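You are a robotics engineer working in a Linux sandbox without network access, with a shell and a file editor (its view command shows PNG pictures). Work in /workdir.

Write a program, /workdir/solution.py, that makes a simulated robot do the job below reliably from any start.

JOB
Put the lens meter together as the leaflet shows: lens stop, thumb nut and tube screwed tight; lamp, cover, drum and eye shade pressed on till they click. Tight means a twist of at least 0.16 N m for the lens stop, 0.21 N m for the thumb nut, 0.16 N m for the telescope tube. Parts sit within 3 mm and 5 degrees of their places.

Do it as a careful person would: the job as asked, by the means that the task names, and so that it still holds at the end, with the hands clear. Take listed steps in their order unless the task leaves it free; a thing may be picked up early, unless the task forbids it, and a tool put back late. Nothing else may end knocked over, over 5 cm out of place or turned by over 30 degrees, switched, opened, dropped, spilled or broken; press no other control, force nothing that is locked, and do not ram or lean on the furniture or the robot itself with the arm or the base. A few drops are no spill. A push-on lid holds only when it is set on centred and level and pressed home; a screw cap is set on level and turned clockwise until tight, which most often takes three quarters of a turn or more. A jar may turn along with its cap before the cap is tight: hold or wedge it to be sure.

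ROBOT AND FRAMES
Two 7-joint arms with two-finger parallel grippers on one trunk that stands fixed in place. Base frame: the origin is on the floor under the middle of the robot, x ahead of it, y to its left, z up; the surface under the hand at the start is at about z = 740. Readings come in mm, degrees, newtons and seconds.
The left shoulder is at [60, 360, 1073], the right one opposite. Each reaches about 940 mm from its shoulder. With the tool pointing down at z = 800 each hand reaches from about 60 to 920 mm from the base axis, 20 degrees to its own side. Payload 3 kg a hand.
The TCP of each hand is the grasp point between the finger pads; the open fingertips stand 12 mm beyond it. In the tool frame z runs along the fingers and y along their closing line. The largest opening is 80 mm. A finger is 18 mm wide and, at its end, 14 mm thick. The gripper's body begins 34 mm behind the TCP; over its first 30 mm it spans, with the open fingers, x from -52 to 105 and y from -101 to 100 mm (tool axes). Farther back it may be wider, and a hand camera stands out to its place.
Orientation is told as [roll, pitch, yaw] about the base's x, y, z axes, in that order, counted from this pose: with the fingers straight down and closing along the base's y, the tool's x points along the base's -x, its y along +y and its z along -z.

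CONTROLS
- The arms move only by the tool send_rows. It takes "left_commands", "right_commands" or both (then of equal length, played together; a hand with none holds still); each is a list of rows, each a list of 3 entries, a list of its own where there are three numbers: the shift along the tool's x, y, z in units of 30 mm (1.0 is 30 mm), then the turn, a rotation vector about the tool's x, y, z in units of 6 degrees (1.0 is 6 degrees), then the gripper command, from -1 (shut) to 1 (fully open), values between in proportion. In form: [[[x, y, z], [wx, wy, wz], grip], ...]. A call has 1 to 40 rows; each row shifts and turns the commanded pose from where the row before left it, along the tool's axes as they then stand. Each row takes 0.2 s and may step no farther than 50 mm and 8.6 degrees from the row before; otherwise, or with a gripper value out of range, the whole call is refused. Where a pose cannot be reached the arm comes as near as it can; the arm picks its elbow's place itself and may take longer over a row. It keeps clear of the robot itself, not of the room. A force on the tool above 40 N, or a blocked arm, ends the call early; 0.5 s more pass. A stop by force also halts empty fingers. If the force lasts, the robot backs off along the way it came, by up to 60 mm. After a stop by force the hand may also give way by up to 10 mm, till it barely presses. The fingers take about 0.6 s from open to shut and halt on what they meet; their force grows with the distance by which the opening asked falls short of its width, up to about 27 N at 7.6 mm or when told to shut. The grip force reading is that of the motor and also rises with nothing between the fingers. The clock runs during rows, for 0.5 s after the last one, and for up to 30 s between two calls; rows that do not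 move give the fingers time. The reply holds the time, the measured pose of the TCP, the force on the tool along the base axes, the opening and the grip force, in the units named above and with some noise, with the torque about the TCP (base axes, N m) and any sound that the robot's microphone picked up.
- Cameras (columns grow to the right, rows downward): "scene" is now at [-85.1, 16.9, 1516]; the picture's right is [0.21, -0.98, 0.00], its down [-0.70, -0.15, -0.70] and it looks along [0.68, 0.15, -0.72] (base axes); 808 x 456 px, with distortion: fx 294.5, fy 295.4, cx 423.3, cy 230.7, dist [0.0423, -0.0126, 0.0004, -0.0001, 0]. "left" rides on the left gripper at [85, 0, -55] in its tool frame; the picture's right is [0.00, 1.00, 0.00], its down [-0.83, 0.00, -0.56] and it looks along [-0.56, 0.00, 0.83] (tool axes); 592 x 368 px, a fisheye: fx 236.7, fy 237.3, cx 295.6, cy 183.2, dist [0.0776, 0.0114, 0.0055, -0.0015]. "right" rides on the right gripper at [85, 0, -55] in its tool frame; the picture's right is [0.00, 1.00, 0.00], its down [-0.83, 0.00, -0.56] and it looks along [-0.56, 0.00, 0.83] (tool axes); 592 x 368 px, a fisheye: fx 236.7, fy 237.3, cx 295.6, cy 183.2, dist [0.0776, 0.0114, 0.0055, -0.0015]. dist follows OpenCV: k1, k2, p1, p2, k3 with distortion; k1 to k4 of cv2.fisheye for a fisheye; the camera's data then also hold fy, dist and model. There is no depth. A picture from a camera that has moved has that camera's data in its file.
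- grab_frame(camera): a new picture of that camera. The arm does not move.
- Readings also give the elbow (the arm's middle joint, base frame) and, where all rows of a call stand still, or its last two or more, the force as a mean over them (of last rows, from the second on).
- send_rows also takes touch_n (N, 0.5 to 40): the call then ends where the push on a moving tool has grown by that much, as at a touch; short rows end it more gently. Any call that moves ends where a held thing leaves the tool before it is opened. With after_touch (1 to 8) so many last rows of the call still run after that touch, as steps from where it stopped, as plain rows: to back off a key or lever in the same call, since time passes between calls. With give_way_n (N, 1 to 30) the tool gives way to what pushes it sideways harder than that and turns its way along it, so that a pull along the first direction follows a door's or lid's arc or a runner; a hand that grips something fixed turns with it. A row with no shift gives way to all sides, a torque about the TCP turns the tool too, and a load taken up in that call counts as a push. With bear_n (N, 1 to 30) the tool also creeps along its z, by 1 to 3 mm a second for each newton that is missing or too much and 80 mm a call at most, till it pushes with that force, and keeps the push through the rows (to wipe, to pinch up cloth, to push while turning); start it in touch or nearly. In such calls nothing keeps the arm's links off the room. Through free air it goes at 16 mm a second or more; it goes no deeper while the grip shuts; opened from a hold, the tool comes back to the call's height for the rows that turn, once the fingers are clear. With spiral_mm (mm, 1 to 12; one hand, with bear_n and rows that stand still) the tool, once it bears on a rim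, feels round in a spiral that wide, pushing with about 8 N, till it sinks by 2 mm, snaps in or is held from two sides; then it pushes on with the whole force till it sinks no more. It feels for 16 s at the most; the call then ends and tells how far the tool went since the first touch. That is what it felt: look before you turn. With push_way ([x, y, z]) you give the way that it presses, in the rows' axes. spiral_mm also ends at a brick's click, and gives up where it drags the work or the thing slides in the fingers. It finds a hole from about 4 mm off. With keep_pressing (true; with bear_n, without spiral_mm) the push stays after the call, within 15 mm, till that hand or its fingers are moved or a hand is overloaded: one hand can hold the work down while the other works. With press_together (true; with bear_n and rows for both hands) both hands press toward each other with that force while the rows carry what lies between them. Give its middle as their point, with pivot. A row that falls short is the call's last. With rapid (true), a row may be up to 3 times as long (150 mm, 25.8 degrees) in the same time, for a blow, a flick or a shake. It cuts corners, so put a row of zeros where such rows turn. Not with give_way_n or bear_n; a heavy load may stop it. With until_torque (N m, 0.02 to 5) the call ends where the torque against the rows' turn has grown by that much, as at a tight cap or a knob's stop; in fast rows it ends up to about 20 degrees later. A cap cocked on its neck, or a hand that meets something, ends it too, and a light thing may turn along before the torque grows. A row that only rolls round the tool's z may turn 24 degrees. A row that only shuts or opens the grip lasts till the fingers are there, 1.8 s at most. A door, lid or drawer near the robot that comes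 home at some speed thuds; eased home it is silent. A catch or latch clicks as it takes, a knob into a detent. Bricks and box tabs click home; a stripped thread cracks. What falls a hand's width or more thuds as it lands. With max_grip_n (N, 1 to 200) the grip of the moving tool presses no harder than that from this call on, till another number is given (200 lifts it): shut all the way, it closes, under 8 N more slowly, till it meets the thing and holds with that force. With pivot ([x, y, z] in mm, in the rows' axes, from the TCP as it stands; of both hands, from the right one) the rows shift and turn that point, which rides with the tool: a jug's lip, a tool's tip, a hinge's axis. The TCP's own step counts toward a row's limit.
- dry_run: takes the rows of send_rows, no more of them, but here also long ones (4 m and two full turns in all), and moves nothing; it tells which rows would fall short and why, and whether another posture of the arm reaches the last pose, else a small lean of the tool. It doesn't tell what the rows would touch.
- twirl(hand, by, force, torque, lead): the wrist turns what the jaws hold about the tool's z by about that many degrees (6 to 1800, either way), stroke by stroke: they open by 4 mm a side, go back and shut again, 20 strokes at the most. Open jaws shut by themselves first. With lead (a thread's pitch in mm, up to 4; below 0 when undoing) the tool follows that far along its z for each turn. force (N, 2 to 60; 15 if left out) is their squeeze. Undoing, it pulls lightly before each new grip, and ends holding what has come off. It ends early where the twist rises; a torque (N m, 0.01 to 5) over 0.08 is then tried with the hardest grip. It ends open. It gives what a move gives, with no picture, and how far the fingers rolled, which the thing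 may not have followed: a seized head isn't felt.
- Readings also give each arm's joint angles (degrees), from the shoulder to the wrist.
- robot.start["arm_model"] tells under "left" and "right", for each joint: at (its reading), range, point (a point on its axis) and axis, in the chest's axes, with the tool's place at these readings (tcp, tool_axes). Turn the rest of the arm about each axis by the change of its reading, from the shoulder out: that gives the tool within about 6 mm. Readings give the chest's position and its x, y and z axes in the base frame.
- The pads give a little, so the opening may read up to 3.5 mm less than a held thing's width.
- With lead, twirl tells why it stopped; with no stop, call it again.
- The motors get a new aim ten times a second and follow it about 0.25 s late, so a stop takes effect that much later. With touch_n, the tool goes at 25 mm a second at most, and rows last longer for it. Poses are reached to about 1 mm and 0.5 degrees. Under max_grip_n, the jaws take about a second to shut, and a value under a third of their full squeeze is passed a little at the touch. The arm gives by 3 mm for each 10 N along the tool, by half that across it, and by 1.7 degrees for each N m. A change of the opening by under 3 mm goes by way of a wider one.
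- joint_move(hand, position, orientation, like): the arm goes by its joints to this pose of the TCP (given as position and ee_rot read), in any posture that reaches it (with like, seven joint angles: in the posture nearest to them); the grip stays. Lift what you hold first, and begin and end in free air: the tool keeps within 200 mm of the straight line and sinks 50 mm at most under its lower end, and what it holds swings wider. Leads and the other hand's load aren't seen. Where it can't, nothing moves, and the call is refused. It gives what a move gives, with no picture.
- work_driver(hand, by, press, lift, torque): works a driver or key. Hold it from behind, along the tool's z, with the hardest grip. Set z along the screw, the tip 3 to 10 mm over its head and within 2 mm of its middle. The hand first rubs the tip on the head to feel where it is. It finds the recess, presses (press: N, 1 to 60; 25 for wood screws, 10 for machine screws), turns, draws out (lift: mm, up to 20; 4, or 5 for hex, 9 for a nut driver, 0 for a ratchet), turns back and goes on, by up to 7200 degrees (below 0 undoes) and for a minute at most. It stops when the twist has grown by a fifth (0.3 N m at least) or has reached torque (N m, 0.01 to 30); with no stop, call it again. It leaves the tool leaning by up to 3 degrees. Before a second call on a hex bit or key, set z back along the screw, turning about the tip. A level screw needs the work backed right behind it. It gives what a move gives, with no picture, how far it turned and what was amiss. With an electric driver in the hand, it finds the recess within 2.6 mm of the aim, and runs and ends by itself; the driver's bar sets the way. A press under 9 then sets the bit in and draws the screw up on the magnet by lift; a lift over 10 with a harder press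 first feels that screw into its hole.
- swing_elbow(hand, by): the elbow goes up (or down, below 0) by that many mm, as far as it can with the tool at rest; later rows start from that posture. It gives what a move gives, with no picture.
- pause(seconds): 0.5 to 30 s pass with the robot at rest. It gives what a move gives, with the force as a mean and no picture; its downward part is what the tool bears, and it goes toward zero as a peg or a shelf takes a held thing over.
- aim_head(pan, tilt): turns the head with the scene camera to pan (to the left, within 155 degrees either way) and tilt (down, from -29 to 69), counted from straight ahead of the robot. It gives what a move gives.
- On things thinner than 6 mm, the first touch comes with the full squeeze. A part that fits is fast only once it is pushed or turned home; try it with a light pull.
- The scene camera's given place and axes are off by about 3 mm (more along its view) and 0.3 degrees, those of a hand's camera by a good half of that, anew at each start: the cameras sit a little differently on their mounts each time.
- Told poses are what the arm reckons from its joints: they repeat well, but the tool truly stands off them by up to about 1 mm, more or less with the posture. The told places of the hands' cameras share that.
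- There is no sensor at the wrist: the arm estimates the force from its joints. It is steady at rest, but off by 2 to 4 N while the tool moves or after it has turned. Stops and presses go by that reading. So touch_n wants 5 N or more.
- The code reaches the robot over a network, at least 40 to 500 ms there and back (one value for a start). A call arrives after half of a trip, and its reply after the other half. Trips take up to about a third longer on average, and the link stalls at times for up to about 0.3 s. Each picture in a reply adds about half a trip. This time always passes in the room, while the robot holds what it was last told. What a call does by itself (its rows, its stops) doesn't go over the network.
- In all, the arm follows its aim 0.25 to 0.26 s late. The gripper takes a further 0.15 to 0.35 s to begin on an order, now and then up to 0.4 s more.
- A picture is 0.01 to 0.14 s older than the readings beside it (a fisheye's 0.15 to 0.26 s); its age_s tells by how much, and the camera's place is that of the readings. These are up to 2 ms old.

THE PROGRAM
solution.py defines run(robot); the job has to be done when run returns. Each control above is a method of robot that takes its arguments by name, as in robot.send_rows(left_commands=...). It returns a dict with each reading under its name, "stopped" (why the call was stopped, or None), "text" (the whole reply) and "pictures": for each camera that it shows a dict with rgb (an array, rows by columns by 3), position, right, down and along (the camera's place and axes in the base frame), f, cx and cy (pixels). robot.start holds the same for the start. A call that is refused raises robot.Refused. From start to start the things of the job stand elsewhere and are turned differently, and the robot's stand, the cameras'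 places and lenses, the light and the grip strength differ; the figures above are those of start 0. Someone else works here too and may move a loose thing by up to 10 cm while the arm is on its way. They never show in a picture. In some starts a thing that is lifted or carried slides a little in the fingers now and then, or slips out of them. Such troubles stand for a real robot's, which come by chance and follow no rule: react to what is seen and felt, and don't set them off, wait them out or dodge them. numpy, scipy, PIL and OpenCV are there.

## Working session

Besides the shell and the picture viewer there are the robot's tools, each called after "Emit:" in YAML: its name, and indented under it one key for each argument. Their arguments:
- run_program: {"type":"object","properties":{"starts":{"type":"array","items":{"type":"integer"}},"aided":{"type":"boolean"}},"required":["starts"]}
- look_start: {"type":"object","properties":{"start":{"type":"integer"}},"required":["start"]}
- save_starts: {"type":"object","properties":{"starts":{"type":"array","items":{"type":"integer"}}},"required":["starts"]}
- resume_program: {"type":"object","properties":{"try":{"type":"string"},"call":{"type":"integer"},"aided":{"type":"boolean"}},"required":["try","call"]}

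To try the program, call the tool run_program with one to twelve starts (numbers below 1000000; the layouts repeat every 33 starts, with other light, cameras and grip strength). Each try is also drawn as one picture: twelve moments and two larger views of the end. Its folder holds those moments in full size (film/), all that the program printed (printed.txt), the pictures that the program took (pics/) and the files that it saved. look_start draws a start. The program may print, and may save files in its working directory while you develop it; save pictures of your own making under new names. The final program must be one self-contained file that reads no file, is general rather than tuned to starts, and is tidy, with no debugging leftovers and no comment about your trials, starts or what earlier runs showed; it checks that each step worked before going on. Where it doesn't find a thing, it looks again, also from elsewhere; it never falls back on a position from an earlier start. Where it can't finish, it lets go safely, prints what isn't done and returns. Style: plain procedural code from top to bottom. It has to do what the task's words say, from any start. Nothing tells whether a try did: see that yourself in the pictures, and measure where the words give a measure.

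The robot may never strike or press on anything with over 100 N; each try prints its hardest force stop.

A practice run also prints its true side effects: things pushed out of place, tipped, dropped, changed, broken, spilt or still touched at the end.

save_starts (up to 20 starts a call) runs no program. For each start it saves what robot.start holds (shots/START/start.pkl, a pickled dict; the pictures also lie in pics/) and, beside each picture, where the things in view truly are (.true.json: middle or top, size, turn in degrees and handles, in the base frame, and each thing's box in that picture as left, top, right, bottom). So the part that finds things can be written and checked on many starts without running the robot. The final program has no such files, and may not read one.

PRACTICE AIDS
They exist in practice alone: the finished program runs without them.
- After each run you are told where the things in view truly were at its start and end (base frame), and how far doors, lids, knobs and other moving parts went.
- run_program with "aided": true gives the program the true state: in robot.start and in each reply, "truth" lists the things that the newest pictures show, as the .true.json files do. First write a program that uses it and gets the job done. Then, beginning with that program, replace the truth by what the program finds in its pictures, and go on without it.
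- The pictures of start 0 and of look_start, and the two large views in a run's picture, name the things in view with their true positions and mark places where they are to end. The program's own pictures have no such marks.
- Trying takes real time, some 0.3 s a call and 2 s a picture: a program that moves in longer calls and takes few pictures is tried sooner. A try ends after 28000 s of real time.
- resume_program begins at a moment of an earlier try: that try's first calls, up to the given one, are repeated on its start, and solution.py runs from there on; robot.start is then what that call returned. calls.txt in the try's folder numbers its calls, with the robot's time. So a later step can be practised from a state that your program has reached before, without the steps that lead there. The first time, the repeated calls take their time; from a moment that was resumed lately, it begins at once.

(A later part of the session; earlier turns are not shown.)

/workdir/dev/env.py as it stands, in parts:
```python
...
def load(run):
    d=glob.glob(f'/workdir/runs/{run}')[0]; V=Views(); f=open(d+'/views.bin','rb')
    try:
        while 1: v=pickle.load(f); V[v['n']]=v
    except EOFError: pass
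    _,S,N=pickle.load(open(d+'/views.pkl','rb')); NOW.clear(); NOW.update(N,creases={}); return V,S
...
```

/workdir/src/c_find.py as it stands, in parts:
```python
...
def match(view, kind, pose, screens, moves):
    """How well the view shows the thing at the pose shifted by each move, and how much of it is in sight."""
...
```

```bash
cd /workdir && cat dev/build.py dev/debug.py dev/env.py dev/mock.py dev/v.py dev/t8.py dev/x3.py; ls runs; ls shots | head -50; df -h /workdir
```

```text
"""build.py [final] | [resume RUN N] [+extra.py]"""
import glob, sys, re
a=[x for x in sys.argv[1:] if not x.startswith('+')]; extra=[x[1:] for x in sys.argv[1:] if x.startswith('+')]
src='\n\n'.join(open(f).read() for f in sorted(glob.glob('/workdir/src/[a-z]_*.py')))
if a[:1]==['final']:
    out=[];ded=None
    for l in src.split('\n'):
        ind=len(l)-len(l.lstrip())
        if ded is not None and l.strip() and ind<=ded: ded=None
        if l.endswith('#dbg'):
            if l.strip().startswith('if not resumed'): ded=ind
            continue
        out.append(l[4:] if ded is not None else l)
    src='\n'.join(out)
else:
    for e in extra: src+='\n\n'+open('/workdir/dev/'+e).read()
    src+=open('/workdir/dev/debug.py').read()
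    if a[:1]==['resume']:
        src+=f"\nRESUME_N={a[2]}\nRESUME="+repr(open(glob.glob(f'/workdir/runs/{a[1]}*/ck_{a[2]}.pkl')[0],'rb').read())+'\n'
compile(src,'solution.py','exec'); open('/workdir/solution.py','w').write(src); print(len(src.split('\n')),'lines')


# ================= dev only =================
import pickle as _pk, sys as _sys, time as _time, traceback as _tb, os as _os, glob as _glob
np.set_printoptions(precision=2, suppress=True, linewidth=200)
DEV = {"n": 0, "views": [], "k": 0}
def note(*a, quiet=False):
    quiet or print(*a, file=DEV["log"], flush=True); print(*a, file=DEV["full"], flush=True)
_STD = ('stops so far','stopped','text','clock','pictures','truth','chest position','chest axes','head pan, tilt')
def note_reply(control, arguments, r):
    h = "left" if "left_commands" in arguments else "right" if "right_commands" in arguments else arguments.get("hand", NOW.get("hand") or "left")
    a = {k: (len(v) if k.endswith("commands") else np.round(v, 2).tolist() if not isinstance(v, (str, bool)) else v) for k, v in arguments.items()}
    extra = {k: v for k, v in r.items() if k not in _STD and not k.startswith(("left_", "right_", "stopped")) and "joints allow" not in k}
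    print(f"      #{DEV['n']} {r['clock']} {control[:6]} {a} p{r[h+'_position']} r{r[h+'_ee_rot']} F{r[h+'_wrist_force']} T{r[h+'_wrist_torque']} w{r[h+'_gripper_width']} g{r[h+'_grip_force']} q{np.round(r[h+'_joint angles']).astype(int).tolist()}", r["stopped"] or "", extra or "", file=DEV["full"], flush=True)
    if extra or r["stopped"]: print(f"    #{DEV['n']}", (r["stopped"] or "").split("): ")[-1].replace("the force on the tool changed by as much as was asked", "touch").replace("the commanded pose now lies on the row's line, as far along as the tool got", "line"), extra or "", file=DEV["log"], flush=True)
def note_miss(a, b): print("        miss", (a - b)[:3, 3], turn_of(a @ inverse(b)), file=DEV["full"], flush=True)
def note_view(view):
    view["n"] = DEV["n"]; view["truth"] = DEV.get("truth")
    DEV["views"].append(dict({k: v for k, v in view.items() if k != "rgb"}, rgb=cv2.imencode(".png", np.uint8(view["rgb"]), [cv2.IMWRITE_PNG_COMPRESSION, 1])[1]))
    with open("views.bin", "ab") as f: _pk.dump(DEV["views"][-1], f)
    DEV["views"][-1] = None
def show(view, tag, items):
    uv = np.vstack([outline(view, s, T, [own_hand(view)] + [o for o in items if o[1] is not T])[1] for s, T in items] + [np.zeros((0, 2))])
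    last = outline(view, *items[-1], [])[1]
    DEV.setdefault("shows", []).append((view["n"], tag, uv, last, items))
def note_route(kind, p):
    A, B = p["from"] @ p["onset"], p["to"] @ p["grip"]
    pitch = lambda T: np.degrees(np.arctan2(-T[2, 0], -T[2, 2]))
    note(f"{kind} #{DEV['n']} t={NOW['reading']['clock']} {p['hand']} pitch {pitch(A):.0f}->{pitch(B):.0f} yaw {yaw_of(A):.0f}->{yaw_of(B):.0f} w{p['width']} cost {cost_of(p):.1f}", "" if np.allclose(p["grip"], p["onset"]) else "SLANT %s" % turn_of(p["onset"] @ inverse(p["grip"])).round(), "" if p["seats"] else "VIA %s" % p["to"][:2, 3])
def note_part(tag, score, kind, pose): note(tag, kind, round(score, 2), carry(pose, middle(kind)).round(), "" if pose[2, 2] > 0.99 else "up %s" % pose[2, :3])
def final_look():
    try:
        views = views_from(viewpoints(carry(NOW["base"], (0, -20, 120)), 170, 2))
        for hand in HANDS: park(hand)
    except Exception: note(_tb.format_exc())
def checkpoint(tag, **more):
    _pk.dump(({k: v for k, v in NOW.items() if k not in ("robot", "creases")}, more), open(f"ck_{DEV['n']}.pkl", "wb"))
    print("checkpoint", tag, DEV["n"], file=DEV["full"], flush=True)
def resumed(robot):
    if robot.start["clock"] < 0.5: return False
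    state, DEV["more"] = _pk.loads(RESUME)
    NOW.update(state, robot=robot, creases={}); DEV["n"] = RESUME_N
    for k, v in NOW.pop("camera fix", {}).items(): NOW["mount"][k] = NOW["mount"].get(k, v) @ v
    return True
class _Count:
    def __init__(self, robot): self._r = robot
    def __getattr__(self, k):
        v = getattr(self._r, k)
        if k in ("start", "Refused"): return v
        def f(**kw):
            DEV["n"] += 1
            r = v(**kw)
            if k == "grab_frame": DEV["truth"] = r.get("truth")
            return r
        return f
_run = run
def run(robot):
    DEV["log"] = open("log.txt", "w"); DEV["full"] = open("full.txt", "w"); t = _time.time()
    try: _run(_Count(robot))
    except Exception: note(_tb.format_exc()); print("CRASH")
    note("END real", round(_time.time() - t), "cpu", round(_time.process_time()), "clock", NOW["reading"]["clock"], "calls", DEV["n"], "pics", len(DEV["views"]))
    _pk.dump((DEV["views"], DEV.get("shows", []), {k: v for k, v in NOW.items() if k not in ("robot", "creases")}), open("views.pkl", "wb"))
import glob, pickle, json, sys, os, time
for _f in sorted(glob.glob('/workdir/src/[a-z]_*.py')): exec(compile(open(_f).read(), _f, 'exec'))
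np.set_printoptions(precision=2, suppress=True, linewidth=170)
def grid(ims, n):
    h=max(i.shape[0] for i in ims); w=max(i.shape[1] for i in ims)
    ims=[cv2.copyMakeBorder(np.ascontiguousarray(i),0,h-i.shape[0],0,w-i.shape[1],cv2.BORDER_CONSTANT) for i in ims]
    while len(ims)%n: ims.append(np.zeros_like(ims[0]))
    return np.vstack([np.hstack(ims[i:i+n]) for i in range(0,len(ims),n)])
def lab(im,t):
    im=np.ascontiguousarray(im); cv2.putText(im,str(t),(3,14),0,0.45,(0,0,0),3); cv2.putText(im,str(t),(3,14),0,0.45,(0,255,255),1); return im
def rd(r,h):
    T=shift(*r[h+'_position']); T[:3,:3]=Rotation.from_euler('xyz',r[h+'_ee_rot'],degrees=True).as_matrix(); return T@DOWN
KIND={'meter base':'base','battery':'battery','axis wheel':'wheel','marker pad':'pad','lens table':'table','marker arm':'arm','marker pin':'pin','telescope bridge':'bridge','eyepiece':'eyepiece','battery cover':'cover','target lamp':'lamp','lens stop':'stop','power drum':'drum','thumb nut':'nut'}
def true_pose(t):
    k=KIND[t['name']]
    return k, shift(t['centre'][0],t['centre'][1],t['foot_top_z'][0])@turn(z=t['yaw'])@shift(0,{'arm':33,'bridge':38.5}.get(k,0))
def truths(s):
    th={(t['name'],tuple(t['centre'])):t for f in glob.glob(f'/workdir/shots/{s%33}/pics/*.true.json') for t in json.load(open(f))['things']}
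    return [true_pose(t) for t in th.values()]
def init(s):
    import types
    d=pickle.load(open(f'/workdir/shots/{s}/start.pkl','rb')); NOW.clear()
    return d,wake(types.SimpleNamespace(start=d))
def load8(s):
    def T(p,R):
        M=shift(*p); M[:3,:3]=R; return M
    return [dict(make_view(h,p,T(*q) if q else NOW['chest'],w),tag=t) for t,h,p,q,_,w in pickle.load(open(f'/workdir/runs/008_start{s}/pics.pkl','rb'))]
def draw(view,items,size=None,pad=8,screens=None,z=2):
    uvs=[outline(view,s,T,[own_hand(view)] if screens is None else screens)[1] for s,T in items]
    uv=np.vstack(uvs+[np.zeros((0,2))]); lo=np.zeros(2,int); hi=np.array(view['rgb'].shape[1::-1])
    if size and len(uv):
        lo=np.maximum(uv.min(0)-pad,0).astype(int); hi=(uv.max(0)+pad).astype(int)
    if size: z=size/max(hi-lo)
    im=cv2.resize(np.uint8(view['rgb'])[lo[1]:hi[1],lo[0]:hi[0],::-1],None,fx=z,fy=z,interpolation=cv2.INTER_CUBIC)
    for u in (uv-lo+0.5)*z-0.5: cv2.circle(im,tuple((u*16).astype(int)),9,(255,0,255),-1,cv2.LINE_AA,4)
    return np.ascontiguousarray(im[::-1,::-1])
S8=(0,1,2,4,6,9,11,31)
def note(*a,**k): pass
note_reply=note_view=note_miss=show=note
def world(s):
    "room from start pictures + truth"
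    d,vs=init(s); NOW['mat']=pickle.load(open('/workdir/tmp/rooms.pkl','rb'))[s][0]
    NOW['reading']=d; NOW['chest']=shift(*d['chest position']); NOW['arms']={h:dict(d['arm_model'][h],tool=inverse(NOW['chest'])@tool(h)) for h in HANDS}
    tr=truths(s); NOW['base']=[T for k,T in tr if k=='base'][0]; NOW['loose']=[dict(kind=k,pose=T) for k,T in tr if k!='base']; NOW['fitted']=[]; NOW['hand']='left'
class Views(dict):
    def __getitem__(self,n):
        v=dict.__getitem__(self,n); return dict(v,rgb=np.float32(cv2.imdecode(v['rgb'],1)))
def load(run):
    d=glob.glob(f'/workdir/runs/{run}')[0]; V=Views(); f=open(d+'/views.bin','rb')
    try:
        while 1: v=pickle.load(f); V[v['n']]=v
    except EOFError: pass
    _,S,N=pickle.load(open(d+'/views.pkl','rb')); NOW.clear(); NOW.update(N,creases={}); return V,S
def state(run,n):
    d=glob.glob(f'/workdir/runs/{run}')[0]; k=max(m for m in [int(f.split('_')[-1][:-4]) for f in glob.glob(d+'/ck_*')] if m<=n)
    NOW.update(pickle.load(open(f'{d}/ck_{k}.pkl','rb'))[0])
"""mock.py START [slip-kinds...]: logic test of solution.py on a crude kinematic stand-in"""
from env import *
import types, runpy
s=int(sys.argv[1]); slips=list(sys.argv[2:]); rng=np.random.default_rng(s)
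world(s); d=NOW['reading']; NOW['failed']={h:[] for h in HANDS}
for k in wanted(): NOW['loose'].append(dict(kind=k,pose=shift(*free_spots(k,relief(),np.arange(-100,130,20),1)[0])))
parts=NOW['loose']; base=NOW['base']; mat=NOW['mat']
T={h:tool(h) for h in HANDS}; W={h:80. for h in HANDS}; H={h:None for h in HANDS}; S=dict(t=0.,hard=True)
Minv=np.linalg.inv(np.float32([[1/3,1,-0.5],[1/3,-1,-0.5],[1/3,0,1]]))
def col(p): l,_,r,b,_,_=PAINTS[p or 'steel']; return np.exp(np.array([l+4.85+(0.25 if p in(None,'steel') else 0),r,b])@Minv)-10
def render(h):
    pic=dict(d['pictures'][h]); v=make_view(h,pic,T[h],W[h]); px=lattice(np.arange(592),np.arange(368))[...,:2].swapaxes(0,1).reshape(-1,2)
    rays=to_rays(v,px); eye=eye_pose(v)[:3,3]; D=np.full(len(rays),np.inf); C=np.tile([150.,138,116],(len(rays),1))
    pads=[("box",0.4,sd*(W[h]/2+4.1),17.5,8.2,-5.6,10,"black") for sd in(-1,1)]
    for sol,P in [(SHAPES['mat'],mat),(SHAPES['base'],base),(pads,T[h])]+[(SHAPES[p['kind']],p['pose']) for p in parts]:
        q=carry(P,creases(sol,4.)[:,:3]); c=unit(q.mean(0)-eye); m=np.flatnonzero(rays@c>(unit(q-eye)@c).min()-0.003)
        if not len(m): continue
        dep,wh=cast(sol,P,eye,rays[m]); ok=dep<D[m]; m,dep,wh=m[ok],dep[ok],wh[ok]; D[m]=dep
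        loc=carry(inverse(P),eye+rays[m]*dep[:,None]); A=np.array([x[1:7] for x in sol],float)[wh]
        flat=np.minimum(abs(loc[:,2]-A[:,4]),abs(loc[:,2]-A[:,5]))<0.1; xs=abs(abs(loc[:,0]-A[:,0])-A[:,2]/2)<0.1
        C[m]=np.array([col(x[7]) if x[7] or not hollow(x) else col('black') for x in sol])[wh]*np.where(flat,1.08,np.where(xs,0.72,0.86))[:,None]
    pic['rgb']=np.uint8(np.clip(cv2.GaussianBlur(C.reshape(368,592,3),(0,0),0.8)+rng.normal(0,1.5,(368,592,3)),0,255)); return pic
def reply(stopped=None,**k):
    r=dict(d,stopped=stopped,clock=round(S['t'],1),**k); r.pop('arm_model')
    for h in HANDS:
        r[h+'_position']=T[h][:3,3].round(1).tolist(); r[h+'_ee_rot']=Rotation.from_matrix((T[h]@DOWN)[:3,:3]).as_euler('xyz',degrees=True).round(1).tolist(); r[h+'_gripper_width']=round(W[h],1)
        r[h+'_wrist_torque']=[0,0,0.4 if H[h] and S['hard'] else 0]
    return r
class Refused(Exception): pass
def send_rows(touch_n=None,rapid=False,max_grip_n=None,bear_n=None,spiral_mm=None,push_way=None,**k):
    (key,rows),=k.items(); h=key.split('_')[0]; assert 1<=len(rows)<=40; json.dumps(rows)
    if max_grip_n: S['hard']=max_grip_n>50
    for sh,tu,g in rows:
        if np.linalg.norm(sh)*30>50*(1+2*rapid) or np.linalg.norm(tu)*6>8.6*(1+2*rapid): print('ROW TOO LONG',sh,tu); raise Refused('row too long')
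    S['t']+=0.8
    for sh,tu,g in rows:
        S['t']+=0.2; old=T[h]; T[h]=T[h]@shift(*np.array(sh)*30)@turn(*np.array(tu)*6); w=(g+1)*40
        if H[h] and w>W[h]:
            p=H[h][0]; H[h]=None
            if p.get('seat') is not None: p['pose'][2,3]=p['seat']
        if not H[h]:
            for p in parts if w<W[h]-3 else []:
                ws=[max(W[h]/2-cast(SHAPES[p['kind']],p['pose'],carry(T[h],(x,sd*W[h]/2,z)),-sd*T[h][None,:3,1])[0][0] for x in(-8,-4,0,4,8) for z in(-6,0,6,11)) for sd in(-1,1)] if apart(p['pose'],T[h])[0]<120 else [-1,-1]
                if sum(ws)>w: W[h]=sum(ws); H[h]=(p,shift(0,(ws[0]-ws[1])/2,0)@inverse(T[h])@p['pose'],T[h][2,3])
            if not H[h]: W[h]=w
        if H[h]:
            p=H[h][0]; p['pose']=T[h]@H[h][1]
            if p['kind'] in slips and T[h][2,3]>H[h][2]+25:
                slips.remove(p['kind']); R=rests(p['kind']); H[h]=None; W[h]=0.; NOW['loose']=[q for q in parts if q is not p]; c=p['pose'][:2,3].copy()
                while 1:
                    p['pose']=shift(*c+rng.normal(0,25,2),740)@turn(z=rng.uniform(0,360))@R[rng.integers(1,len(R))]
                    if relief()[0][cells(carry(p['pose'],corners(p['kind'])))].max()<741: break
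                print('DROP',p['kind'],carry(p['pose'],middle(p['kind'])),p['pose'][2,:3]); return reply('the held thing left the tool')
            for kind,seat,e in STEPS:
                off=carry(inverse(base),p['pose'][:3,3])-seat
                if kind==p['kind'] and np.hypot(*off[:2])<2 and off[2]<LET_GO.get(kind,0)+2 and p['pose'][2,2]>0.99:
                    p['seat']=740+seat[2]; dz=LET_GO.get(kind,0)-off[2]
                    if touch_n and dz>0 and kind!='wheel':
                        T[h]=shift(z=dz)@T[h]; p['pose']=T[h]@H[h][1]; return reply("touch; row's line",**({'heard':'snap'} if kind in PRESSED else {}))
    return reply()
def joint_move(hand,position,orientation,like): T[hand]=rd({'_position':position,'_ee_rot':orientation},''); return reply()
robot=types.SimpleNamespace(start=d,Refused=Refused,send_rows=send_rows,joint_move=joint_move,dry_run=lambda **k:{},pause=lambda seconds:reply(),grab_frame=lambda camera:{'pictures':{camera:render(camera)}})
os.makedirs(f'/workdir/runs/mock{s}',exist_ok=True); os.chdir(f'/workdir/runs/mock{s}'); os.system('rm -f *')
runpy.run_path('/workdir/solution.py')['run'](robot)
"""v.py RUN pattern [size cols] -> tmp/a.png of recorded overlays;  pattern '#12,13' = raw views"""
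import sys,glob,pickle,re,cv2,numpy as np
from env import grid,lab,load
V,S=load(sys.argv[1])
size=int(sys.argv[3]) if len(sys.argv)>3 else 240; cols=int(sys.argv[4]) if len(sys.argv)>4 else 6
ims=[]
if sys.argv[2][0]=='#':
    for n in map(int,sys.argv[2][1:].split(',')):
        n=min(V,key=lambda k:abs(k-n)); ims.append(lab(cv2.resize(np.uint8(V[n]['rgb'])[::-1,::-1,::-1],None,fx=size/592,fy=size/592,interpolation=cv2.INTER_CUBIC),n))
for n,tag,uv,last,items in S:
    if not re.search(sys.argv[2],f'{n} {tag}'): continue
    rgb=np.uint8(V[n]['rgb'])
    c,r=((last.min(0)+last.max(0))/2,np.ptp(last,axis=0).max()/2+25) if len(last) else (np.array([296,184]),184)
    z=size/2/r; M=np.array([[-z,0,size/2+z*c[0]],[0,-z,size/2+z*c[1]]])
    im=cv2.warpAffine(rgb[...,::-1],M,(size,size),flags=cv2.INTER_CUBIC)
    for u in uv@M[:,:2].T+M[:,2]: cv2.circle(im,tuple((u*16).astype(int)),7,(255,0,255),-1,cv2.LINE_AA,4)
    ims.append(lab(im,f'{n} {tag}'))
cv2.imwrite('/workdir/tmp/a.png',grid(ims,min(cols,len(ims))))
from env import *
def pitch(T): return np.degrees(np.arctan2(-T[2,0],-T[2,2]))
for s in map(int,sys.argv[1:]):
    world(s); t=time.time(); o=[]
    for kind,seat,entry in STEPS:
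        c=[p for p in NOW['loose'] if p['kind']==kind] or [dict(kind=kind,pose=shift(*free_spots(kind,relief(),[0],1)[0]))]
        p=plan(c[0],seat)
        if p is None: o.append(kind+':NONE')
        elif not p['seats'] or p['costs'][0]>9: o.append(f"{kind[:3]}:{p['hand'][0]}{pitch(p['grip']):.0f}"+('' if p['seats'] else 'VIA')+('' if np.allclose(p['grip'],p['onset']) else str(turn_of(p['onset']@inverse(p['grip'])).round()))+f"({p['costs'][0]:.0f},{p['least']:.0f})")
        NOW['loose']=[q for q in NOW['loose'] if q is not c[0]]; NOW['fitted'].append((kind,seat))
    print(s,NOW['base'][:2,3].round(),round(yaw_of(NOW['base'])+90),' '.join(o),round(time.time()-t),'s',flush=True)
STEPS[:] = [s for s in STEPS if s[0] in ("stop", "bridge", "nut", "tube")]
def tr(kind): return [(t["yaw"], t["foot_top_z"][0]) for t in NOW["reading"].get("truth", []) if kind in t["name"] or "base" in t["name"]]
def screw(hand, kind, width, axis):
    mid = shift(z=tool(hand)[2, 3] - NOW["aim"][hand][2, 3]) @ NOW["aim"][hand]
    def at(yaw, dz): return shift(z=dz) @ spun(mid, axis, yaw)
    def arc(a, b, za, zb, step=8): 
        n = int(abs(a - b) / step) + 2
        return [at(y, z) for y, z in zip(np.linspace(a, b, n)[1:], np.linspace(za, zb, n)[1:])]
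    pitch0 = abs(mid[2, 0]) < 0.03
    if kind == "stop" or not pitch0:
        half = 45 if kind == "stop" else 80
        total, first = 0, 0
        while total < 1150:
            if total: play(hand, arc(-half, half, -3, -2, 20) + [at(half, -2)], rapid=True); first = half
            set_fingers(hand, 0, max_grip_n=10)
            play(hand, arc(first, -half, -2, -3, 15) + [at(-half, -3)], rapid=True)
            t = twist(hand, 1); w = reading(hand, "gripper_width")
            set_fingers(hand, width + 8, max_grip_n=200)
            total += first + half
            note("   stroke", total, round(t - twist(hand, 1), 2), w, tr(kind), NOW["reading"]["clock"])
        play(hand, arc(-half, half, -3, -3, 20) + [at(half, -3)], rapid=True)
    else:
        for by in (80, 720, 720, 720):
            r = call("twirl", hand=hand, by=by, force=15, torque=TWISTS[kind] + 0.05, lead=2)
            note("   twirl", by, r["clock"], tool(hand)[:3, 3], yaw_of(tool(hand)), tr(kind), [l for l in r["text"].split("\n") if not l.startswith(("left_", "right_", "chest", "head", "clock", "truth"))][:4])
            if r["stopped"]: break
        NOW["aim"][hand] = tool(hand)
    look(hand)
    t0 = twist(hand, 4)
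    set_fingers(hand, 0, max_grip_n=200)
    note("   grip", reading(hand, "grip_force"), round(twist(hand, 3) - t0, 2))
    start = NOW["aim"][hand]; out = []
    for yaw in (2, 4, 6, 9, 12, 16, 20, 25, 30, 36, 42, 48, 54, 60):
        play(hand, [spun(start, axis, -yaw)] * 2)
        out.append((yaw, round(twist(hand, 3) - t0, 2), float(reading(hand, "gripper_width")), [t[0] for t in tr(kind)]))
    set_fingers(hand, width + 8)
    note("   ramp", " ".join(f"{a}:{b}/{c}/{d}" for a, b, c, d in out), "open", round(twist(hand, 4) - t0, 2))
    call("joint_move", hand=hand, position=reading(hand, "position").tolist(), orientation=reading(hand, "ee_rot").tolist(), like=reading(hand, "joint angles").tolist())
    NOW["aim"][hand] = tool(hand)
003_start1
004_start7
005_start7
006_start7
007_start7
008_start0
008_start1
008_start11
008_start2
008_start31
008_start4
008_start6
008_start9
009_start7
010_start7
011_start7
012_start7
013_start15
013_start2
013_start25
013_start28
014_start15
014_start2
014_start28
014_start3
014_start4
014_start7
015_start28
015_start3
015_start4
015_start7
016_start0
016_start1
016_start10
016_start11
016_start14
016_start21
016_start29
016_start30
016_start5
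016_start6
016_start8
016_start9
mock2
mock3
mock7
0
1
10
11
12
13
14
15
16
17
18
19
2
20
21
22
23
24
25
26
27
28
29
3
30
31
32
4
5
6
7
8
9
Filesystem      Size  Used Avail Use% Mounted on
/dev/vda        252G  3.5G   78G   5% /
```

```bash
cd /workdir/runs && cut -c1-170 016_start6/log.txt | head -150
```

```text
found base 0.71 [ 605. -343.  771.] 
found drum 0.87 [ 635. -190.  750.] 
found nut 0.86 [ 520. -623.  749.] 
found bridge 0.83 [ 606. -611.  751.] 
found arm 0.8 [ 468. -424.  748.] 
found table 0.79 [535. -86. 749.] 
found cover 0.79 [ 569. -209.  751.] 
found stop 0.77 [607. -22. 759.] 
found shade 0.76 [ 476. -503.  748.] 
found pin 0.74 [ 487. -309.  757.] 
found pin 0.74 [ 521. -232.  757.] 
found pad 0.72 [778. -13. 747.] 
found wheel 0.72 [ 759. -188.  746.] 
found pin 0.7 [ 618. -133.  757.] 
found tube 0.66 [ 757. -272.  764.] 
found battery 0.64 [ 699. -225.  764.] 
found eyepiece 0.6 [ 614. -698.  758.] 
found battery 0.6 [602. -79. 764.] 
found lamp 0.54 [710. -50. 754.] 
lamp #19 t=29.3 right pitch 8->8 yaw 40->-179 w16 cost 2.2  
  above 0.62 [0.51 1.56]
  near 0.62 [ 0.38  0.4  -0.  ]
  width 14.6 off [ 0.9   0.1  -0.06] [0.1 0.1 0. ]
  in hand 0.56 0.55 [-0.08  0.06 -0.09] 0.0 wide 0.54 [-0.29  0.14 -0.07] 3.5 14.6
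  base 0.79 [0.29 0.26 0.08] [ 0.12 -0.03 -0.14]
    #33 touch; line 
  down [ 0.03  0.57 12.82]
    #34 it sank and bears again, or is held from two sides; the commanded pose is now the measured one {'the right tool went since the first touch': [-1.1, -0.1, -11.3], 
  spiral [-1.67  0.07  0.02]
  seated 0.66 0.66 0.75 [ 0.   0.7 -0.5]
battery #37 t=89.9 right pitch -0->-0 yaw 40->21 w14 cost 0.3  
  above 0.69 [0.89 0.95]
  near 0.71 [-0.18  0.3  -0.  ]
  width 12.9 off [0.3  0.03 0.7 ] [-0.2  0.1  0.2]
  in hand 0.65 0.69 [-0.13  0.28 -0.13] 0.0 wide 0.74 [-1.78  0.2   0.9 ] 1.8 12.9
  base 0.77 [ 0.48 -0.32  0.1 ] [-0.07  0.06  0.07]
    #51 touch; line 
  down [ 0.72 -0.24 -0.75]
  seated 0.72 0.72 0.44 [ 0.   0.  -0.5]
battery #54 t=125.3 right pitch 0->-0 yaw 0->121 w14 cost 2.4  
  above 0.72 [0.29 1.11]
  near 0.73 [ 0.33  0.1  -0.  ]
  width 13.2 off [ 0.17 -0.01  0.4 ] [ 0.  -0.2 -0.2]
  in hand 0.58 0.65 [-0.35 -0.02 -0.36] 0.0 wide 0.7 [-1.96 -0.02  0.97] 2.2 13.2
  base 0.81 [-0.12  0.15 -0.32] [ 0.05 -0.17 -0.01]
    #68 touch; line 
  down [ 0.09  0.44 34.1 ]
    #69 it sank and bears again, or is held from two sides; the commanded pose is now the measured one {'the right tool went since the first touch': [-1.8, -0.1, 0.1]}
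  spiral [-1.81  0.64 -0.3 ]
  seated 0.63 0.63 0.44 [-0.7  0.  -0.5]
wheel #72 t=163.7 right pitch 16->16 yaw -60->161 w56 cost 4.1  
  above 0.82 [-0.    1.03]
  near 0.58 [ 0.1   0.18 -0.02]
  width 53.6 off [ 0.    0.22 -0.2 ] [-0.17 -0.1   0.1 ]
  in hand 0.71 0.58 [-0.23  0.05 -0.23] 0.0 wide 0.9 [-1.11  0.07  0.4 ] 0.3 53.6
  base 0.81 [0.03 0.16 0.44] [ 0.1  -0.03 -0.12]
  down [-0.58  0.67 -0.33]
  seated 0.68 0.68 0.79 [-0.7  0.7 -1. ]
cover #91 t=206.9 right pitch -16->-16 yaw 67->-89 w29 cost 4.9  
  above 0.79 [0.32 0.89]
  near 0.78 [ 0.28  0.12 -0.02]
  width 28.7 off [ 0.38 -0.36  0.42] [-0.16 -0.1   0.2 ]
  in hand 0.9 0.82 [0.22 0.14 0.26] -0.7 wide 0.96 [-0.26  0.14  0.76] -1.1 28.7
  base 0.74 [-0.21 -0.23 -0.27] [-0.    0.09  0.05]
    #106 touch; line {'heard': 'snap'}
  down [ 0.04  0.26 -0.33]
  seated 0.88 0.88 1.0 [ 0.  -0.7 -2.5]
drum #109 t=242.7 right pitch -24->-24 yaw 50->-59 w33 cost 3.1  
  above 0.94 [0.5  0.96]
  near 0.88 [-0.2  -0.31 -0.01]
  width 33.0 off [ 0.14 -0.36  0.37] [0.1 0.  0. ]
  in hand 0.7 0.77 [ 0.12 -0.25  0.17] -0.0 wide 0.75 [ 1.94 -0.09  0.52] -5.8 33.0
  base 0.7 [-0.09  0.01  0.08] [0.1  0.05 0.04]
    #123 touch; line {'heard': 'snap'}
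  down [-0.6   0.52 -0.02]
  seated 0.85 0.85 1.0 [ 0.  -0.7 -2.5]
stop #126 t=276.7 right pitch -8->-8 yaw 40->31 w33 cost 1.5  
  above 0.74 [0.91 1.25]
  near 0.78 [-0.27 -0.12 -0.02]
  width 31.9 off [ 0.63 -0.01  1.39] [0.07 0.2  0.2 ]
  in hand 0.66 0.74 [-0.23 -0.08 -0.27] -0.0 wide 0.71 [-0.99 -0.03  0.44] -0.3 31.9
  base 0.66 [-0.07 -0.01  0.34] [0.04 0.05 0.11]
    #140 touch; line 
  down [ 0.35  0.36 -0.74]
  strokes right 30 lean -8.0 cost 8.3
  base 0.77 [ 0.44  0.05 -0.01] [ 0.25 -0.08 -0.16]
  tighten 0.42 [0.23 0.45] [32.3 32.3]
  seated 0.75 0.75 1.0 [-0.7  0.  -1.5]
table #236 t=483.1 right pitch -8->-8 yaw 66->-89 w14 cost 6.9  
  above 0.79 [0.42 0.76]
  near 0.75 [-0.12  0.04 -0.02]
  width 13.7 off [0.26 0.13 0.13] [ 0.01 -0.1  -0.04]
  in hand 0.95 0.8 [ 0.33 -0.03  0.18] -0.2 wide 0.95 [ 0.33 -0.03  0.2 ] -0.2 13.7
  base 0.82 [-0.17 -0.24 -0.68] [0.06 0.08 0.03]
    #251 touch; line 
  down [-0.06  0.13  0.28]
  seated 0.86 0.86 0.97 [ 0.   0.  -0.5]
pad #254 t=519.5 right pitch 24->24 yaw 69->-20 w56 cost 10.0  VIA [ 467.85 -690.67]
  above 0.86 [0.64 1.19]
  near 0.64 [-0.28 -0.   -0.  ]
  width 55.3 off [ 0.14  0.56 -0.52] [-0.08 -0.1  -0.19]
pad #270 t=557.1 right pitch 8->8 yaw -110->-179 w18 cost 3.6  
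  above 0.81 [-1.77  1.25]
  near 0.71 [ 0.42 -0.65  0.  ]
  width 17.2 off [-0.02  0.7  -0.34] [-0.15 -0.2  -0.39]
  in hand 0.63 0.63 [-0.06 -0.15 -0.07] -0.7 wide 0.75 [-1.39 -0.26  0.99] -1.3 17.2
  base 0.7 [-0.02 -0.01  0.48] [ 0.1  -0.   -0.17]
    #285 touch; line 
  down [ 0.34 -0.32  3.94]
    #286 it sank and bears again, or is held from two sides; the commanded pose is now the measured one {'the right tool went since the first touch': [-1.8, 1.2, -3.8]}
  spiral [-1.56  0.98  0.04]
  seated 0.8 0.8 0.92 [-0.7  0.7  1. ]
arm #289 t=603.9 right pitch 8->8 yaw 34->-40 w20 cost 8.2  VIA [ 450.91 -710.86]
  above 0.88 [0.36 0.47]
  near 0.85 [-0.14  0.15 -0.02]
  width 19.5 off [ 0.48  0.25 -0.59] [-0.17 -0.1   0.18]
arm #304 t=635.6 right pitch -0->-0 yaw -130->-179 w16 cost 1.1  
  above 0.83 [-0.11  0.08]
  near 0.74 [ 0.12  0.03 -0.  ]
  width 15.3 off [ 0.22  0.22 -0.2 ] [-0.1  -0.1  -0.08]
  in hand 0.99 0.75 [-0.06  0.07 -0.08] -0.2 wide 0.99 [-0.36  0.07  0.14] -0.4 15.3
  base 0.78 [0.12 0.21 0.08] [ 0.11 -0.06  0.07]
    #319 touch; line 
  down [ 0.25 -0.16 -0.35]
  seated 0.8 0.8 0.94 [ 0.  0. -1.]
pin #322 t=677.5 right pitch 0->-0 yaw 20->-9 w10 cost 0.2  
  above 0.76 [0.22 0.68]
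  near 0.71 [ 0.37  0.53 -0.  ]
  width 9.0 off [-0.34  0.31  0.3 ] [ 0.2  0.1 -0.2]
  in hand 0.65 0.44 [-0.08 -0.07 -0.11] 0.0 wide 0.81 [-1.02 -0.06  1.33] -1.8 9.0
  base 0.72 [-0.49 -0.69 -0.7 ] [-0.04  0.09 -0.09]
    #336 touch; line 
  down [ 0.09  0.58 -0.01]
  seated 0.52 0.52 0.64 [ 0.7  0.  -1.5]
pin #339 t=712.6 right pitch 0->-0 yaw -30->-9 w10 cost 1.1  
  above 0.8 [0.64 0.76]
  near 0.65 [ 0.55  0.04 -0.  ]
  width 9.0 off [-0.25  0.32  0.3 ] [ 0.1 -0.   0. ]
  in hand 0.59 0.48 [-0.11  0.11 -0.14] -0.0 wide 0.81 [-0.91  0.15  1.4 ] -3.2 9.0
  base 0.69 [0.05 0.16 0.16] [-0.09  0.12  0.15]
  down [ 0.73  0.23 -1.63]
  seated 0.55 0.55 0.64 [ 0.  0. -3.]
pin #356 t=742.1 right pitch 24->24 yaw -10->-179 w10 cost 6.0  
  above 0.77 [1.45 0.77]
  near 0.64 [ 0.17  0.   -0.  ]
  width 8.8 off [0.08 0.08 0.49] [-0.08 -0.2  -0.18]
  in hand 0.82 0.68 [-0.14 -0.13 -0.16] 0.0 wide 0.82 [ 0.28 -0.14 -0.58] 1.6 8.8
  base 0.74 [ 0.27  0.44 -0.06] [ 0.14 -0.02 -0.11]
    #371 touch; line 
  down [-1.28 -0.1  -1.81]
```

```bash
cd /workdir/runs && for s in 21 14; do echo == $s; grep -n -B3 -A2 "above 40\|force on the tool.*N" 016_start$s/full.txt | grep -v "changed by" | cut -c1-330 | head -24; done; cd /workdir; python - <<'E'
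import pickle
d=pickle.load(open('shots/0/start.pkl','rb'))
for h in d['arm_model']:
    print(h,d['arm_model'][h])
print([k for k in d])
E
```

```text
== 21
49-  inspect [ 805.95 -517.92  746.93]
50-  dry row 7, 8, 9, 10, 11 (row 7: the arm is stretched; short by 58.0 mm and 27.0 degrees; another posture of the arm reaches the last pose)
51-      #32 83.6 send_r {'right_commands': 9} p[789.3, 78.6, 1059.6] r[0.3, 19.8, -160.0] F[-3.6, 2.1, -1.0] T[-0.58, -0.39, 0.19] w79.9 g0.0 q[33, 57, -3, 38, -2, 66, -168]  
52:      #33 87.1 joint_ {'hand': 'right', 'position': [797.04, -568.44, 1060.0], 'orientation': [0.0, 20.0, -100.0], 'like': [-21.32, 55.6, 1.9, 60.05, 19.46, 69.16, 72.08]} p[859.1, -168.9, 1049.7] r[-10.1, -7.9, 85.6] F[-20.7, -3.1, -3.3] T[-0.1, -1.01, -0.07] w79.9 g0.1 q[11, 53, 3, 44, 2, 71, -73] stopped (right hand): the 
53-      #34 93.1 send_r {'right_commands': 36} p[810.1, -482.2, 931.8] r[-10.1, 19.3, -139.6] F[-9.8, 3.8, 9.9] T[-0.5, -0.58, -0.01] w79.0 g0.1 q[-54, 99, 106, 68, -86, 89, -209]  {'right hand out of reach, approached as far as the arm can': 'row 25 (row 25: joint 2, 7 at its end (1 is at the shoulder); short by 14.0 mm and 6.
54-        miss [13.06 86.24 43.92] [  4.19   8.74 -36.11]
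== 14
304-      #228 475.9 send_r {'left_commands': 2, 'max_grip_n': 200} p[435.4, -435.5, 767.9] r[-0.2, 49.2, 121.1] F[-0.8, -0.1, 0.0] T[-0.01, 0.13, 0.06] w54.8 g45.5 q[59, 84, 5, 43, -49, 5, -134]  
305-  width 54.8 off [-0.39  0.23 -0.57] [-0.43 -0.2   0.2 ]
306-  dry row 3, 4, 5, 6, 7, 8, 9 (row 3: the arm would meet the other arm; short by 11.0 mm and 8.0 degrees; another posture of the arm reaches the last pose)
307:      #231 478.7 send_r {'left_commands': 10} p[440.3, -429.7, 991.9] r[-9.2, 50.9, 112.8] F[3.3, 3.8, -2.2] T[-0.25, 0.03, -0.36] w54.8 g44.5 q[55, 53, 11, 68, -54, 12, -138] stopped in row 9 (left hand): the force on the tool passed its limit at 43 N (the readings are from after the stop) (hand on the other arm); the comma
308-SETBACK 232 the robot refused a move (it found no way there; nothing moved)
309-      #234 482.1 send_r {'left_commands': 12} p[432.5, -436.3, 776.8] r[0.6, 49.1, 121.9] F[1.0, -0.2, -0.8] T[0.03, 0.11, 0.0] w54.8 g44.6 q[58, 82, 6, 45, -53, 6, -131]  
left {'at': [5.06, -23.62, 6.71, 145.86, 3.16, 57.63, 9.53], 'range': [[-164.0, 164.0], [-99.0, 99.0], [-164.0, 164.0], [6.0, 174.0], [-164.0, 164.0], [-33.0, 179.0], [-209.0, 119.0]], 'point': [[60.0, 360.0, 0.0], [60.0, 360.0, 0.0], [-66.1, 371.2, 289.5], [7.8, 354.9, 322.4], [370.5, 289.5, 186.5], [370.5, 289.5, 186.5], [457.3, 275.0, 79.5]], 'axis': [[0.0, 0.0, -1.0], [0.0881, 0.9961, 0.0], [0.3991, -0.0353, -0.9162], [0.1942, 0.9798, 0.0468], [-0.8332, 0.1396, 0.535], [0.1653, 0.9862, 0.0002], [-0.0004, -0.0001, 1.0]], 'slides': [False, False, False, False, False, False, False], 'tcp': [457.3, 275.0, -20.5], 'tool_axes': [[-1.0, -0.0003, -0.0004], [-0.0003, 1.0, 0.0001], [0.0004, 0.0001, -1.0]]}
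right {'at': [14.84, 16.29, 5.65, 92.53, -1.71, 71.26, 20.8], 'range': [[-164.0, 164.0], [-99.0, 99.0], [-164.0, 164.0], [6.0, 174.0], [-164.0, 164.0], [-33.0, 179.0], [-209.0, 119.0]], 'point': [[60.0, -360.0, 0.0], [60.0, -360.0, 0.0], [145.7, -337.3, 303.3], [219.8, -309.3, 280.3], [585.3, -172.9, 235.1], [585.3, -172.9, 235.1], [667.6, -141.7, 128.1]], 'axis': [[0.0, 0.0, 1.0], [-0.2562, 0.9666, 0.0], [0.2711, 0.0718, 0.9599], [-0.3463, 0.9377, 0.0276], [0.8853, 0.3364, -0.3211], [-0.3554, 0.9347, -0.0006], [0.0003, -0.0005, -1.0]], 'slides': [False, False, False, False, False, False, False], 'tcp': [667.6, -141.7, 28.1], 'tool_axes': [[-1.0, -0.0004, -0.0003], [-0.0004, 1.0, -0.0005], [0.0003, -0.0005, -1.0]]}
['stopped', 'text', 'clock', 'left_position', 'left_ee_rot', 'left_wrist_force', 'left_wrist_torque', 'left_gripper_width', 'left_grip_force', 'left_joint angles', 'left_elbow', 'right_position', 'right_ee_rot', 'right_wrist_force', 'right_wrist_torque', 'right_gripper_width', 'right_grip_force', 'right_joint angles', 'right_elbow', 'chest position', 'chest axes', 'head pan, tilt', 'pictures', 'arm_model']
```

```bash
cd /workdir && cat > dev/q.py <<'E'
import re,sys,glob,numpy as np
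def rows(run):
    for l in open(run+'/full.txt'):
        m=re.match(r"\s+#(\d+) (\S+) (\S+) (\{.*?\}) p(\[.*?\]) r(\[.*?\]) F(\[.*?\]) T(\[.*?\]) w(\S+) g(\S+) q(\[.*?\])(.*)",l)
        if m: yield dict(n=int(m[1]),t=float(m[2]),c=m[3],h='L' if 'left' in m[4] else 'R' if 'right' in m[4] else '-',a=m[4],p=eval(m[5]),r=eval(m[6]),F=eval(m[7]),T=eval(m[8]),w=float(m[9]),g=float(m[10]),q=eval(m[11]),s=m[12])
if __name__=='__main__':
    for run in sorted(glob.glob('/workdir/runs/'+sys.argv[1])):
        R=[r for r in rows(run) if r['h']!='-']; Q=np.array([r['q'] for r in R])
        print(run[-12:],len(Q),'q2<0: %.2f'%(Q[:,1]<0).mean(),'|q3|>60: %.2f'%(abs(Q[:,2])>60).mean(),'q3 pct',np.percentile(Q[:,2],[0,10,50,90,100]))
E
python dev/q.py '016*'; cd dev; python - <<'E'
from q import *
for run,lim in (('016_start11',26),):
  last={};k=0
  for r in rows('/workdir/runs/'+run):
    if r['h']=='L' and (r['h'] not in last or np.abs(np.subtract(r['q'][:3],last[r['h']])).max()>14):
        last[r['h']]=r['q'][:3]; print(r['n'],r['c'],r['h'],np.round(r['p']),np.round(r['r']),r['q']); k+=1
        if k>lim: break
import pickle
R=pickle.load(open('/workdir/tmp/rooms.pkl','rb'))
print([tuple(R[s][0][:2,3].round().astype(int).tolist()) for s in range(33)])
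E
```

```text
s/016_start0 493 q2<0: 0.50 |q3|>60: 0.47 q3 pct [-147.  -15.   24.  130.  145.]
s/016_start1 510 q2<0: 0.10 |q3|>60: 0.05 q3 pct [-130.   -26.2   30.    48.1   57. ]
/016_start10 252 q2<0: 0.39 |q3|>60: 0.20 q3 pct [-45.  -25.9  -3.  100.  136. ]
/016_start11 305 q2<0: 0.29 |q3|>60: 0.27 q3 pct [-147.  -133.6  -44.    -9.    30. ]
/016_start14 184 q2<0: 0.32 |q3|>60: 0.09 q3 pct [-37.  -10.    7.   53.1 127. ]
/016_start21 228 q2<0: 0.56 |q3|>60: 0.49 q3 pct [-15.    8.7  56.5 100.3 133. ]
/016_start29 439 q2<0: 0.02 |q3|>60: 0.00 q3 pct [-25.  -18.   -4.   12.2  23. ]
/016_start30 587 q2<0: 0.20 |q3|>60: 0.14 q3 pct [-134.  -107.4  -27.     3.4   31. ]
s/016_start5 531 q2<0: 0.09 |q3|>60: 0.05 q3 pct [-136.  -15.   12.   31.   41.]
s/016_start6 471 q2<0: 0.01 |q3|>60: 0.39 q3 pct [-145.  -82.  -34.   46.   50.]
s/016_start8 583 q2<0: 0.11 |q3|>60: 0.05 q3 pct [-147.  -38.   -9.   11.  133.]
s/016_start9 202 q2<0: 0.56 |q3|>60: 0.47 q3 pct [-36.  -17.9  38.  117.  137. ]
4 send_r L [395. 510. 990.] [0. 0. 0.] [-19, -26, -5, 158, -3, 48, -22]
7 send_r L [520. 439. 990.] [0. 0. 0.] [-12, -8, 3, 140, 0, 47, -10]
10 send_r L [395. 240. 990.] [0. 0. 0.] [3, -29, 18, 159, 11, 49, 11]
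13 send_r L [520.  40. 990.] [0. 0. 0.] [6, 8, 30, 122, -5, 51, 39]
16 send_r L [ 330.  469. 1060.] [0. 0. 0.] [-16, -48, -6, 162, -5, 67, -18]
23 send_r L [750. 342. 851.] [  0. -20. -60.] [-3, 38, 3, 101, 28, 35, -83]
26 send_r L [700. 288. 955.] [ -0. -20.  20.] [37, 21, -31, 119, 2, 26, 28]
32 send_r L [ 330.  470. 1060.] [-0.  0. -0.] [18, -58, -35, 160, -30, 76, 6]
53 send_r L [504. 430. 887.] [-0.  0. 10.] [49, 5, -56, 147, 8, 30, -6]
55 send_r L [504. 431. 805.] [ 0.  0. 10.] [36, 22, -39, 144, 37, 23, -26]
62 send_r L [440. 285. 844.] [ 0.  0. -9.] [59, 3, -46, 158, 7, 20, -3]
72 send_r L [533. 346. 806.] [ -0.  -0. -40.] [40, 23, -33, 140, 33, 24, -62]
79 send_r L [441. 263. 843.] [ -0.  -0. -59.] [55, 4, -39, 157, 8, 20, -50]
87 send_r L [ 330.  470. 1060.] [ 0. -0. -0.] [13, -56, -31, 160, -27, 73, 2]
108 send_r L [444. 501. 859.] [0. 0. 4.] [40, 4, -58, 155, 8, 24, -22]
110 send_r L [444. 500. 780.] [0. 0. 4.] [22, 22, -33, 150, 45, 16, -48]
117 send_r L [441. 274. 829.] [-0.  0.  1.] [60, 8, -44, 157, 19, 18, 0]
125 send_r L [606. 107. 862.] [ 13.  -0. -20.] [61, 32, -35, 115, 7, 40, 4]
134 send_r L [499. 286. 825.] [ -0.  -0. -59.] [50, 16, -36, 147, 26, 22, -68]
143 send_r L [454. 392. 870.] [   0.   -8. -130.] [34, 0, -40, 153, 10, 33, -144]
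145 send_r L [454. 393. 803.] [   0.   -8. -130.] [34, 15, -34, 151, 35, 26, -163]
152 send_r L [503. 232. 858.] [  0.  -8. -19.] [56, 10, -36, 149, 21, 16, -18]
163 send_r L [504. 233. 828.] [ 0. -8. 41.] [72, 22, -48, 146, 28, 18, 40]
165 send_r L [504. 231. 828.] [ -0.  -8. -39.] [32, 14, -12, 148, 28, 12, -45]
167 send_r L [504. 233. 828.] [ 0. -8. 41.] [71, 22, -48, 146, 28, 18, 41]
169 send_r L [504. 232. 828.] [ -0.  -8. -39.] [32, 14, -12, 148, 27, 12, -46]
171 send_r L [504. 232. 827.] [-0. -8. 41.] [70, 21, -46, 146, 27, 17, 42]
[(677, 138), (628, 40), (627, 91), (629, -8), (628, -112), (579, -61), (578, -361), (580, 41), (627, -10), (728, -12), (677, 88), (480, 240), (628, 88), (625, 88), (580, -162), (627, -111), (627, -9), (628, -10), (629, -10), (628, -11), (628, 42), (579, -160), (576, -362), (573, 40), (629, -61), (678, -13), (630, -11), (578, -159), (582, 41), (579, -59), (580, 39), (579, -60), (579, 40)]
```

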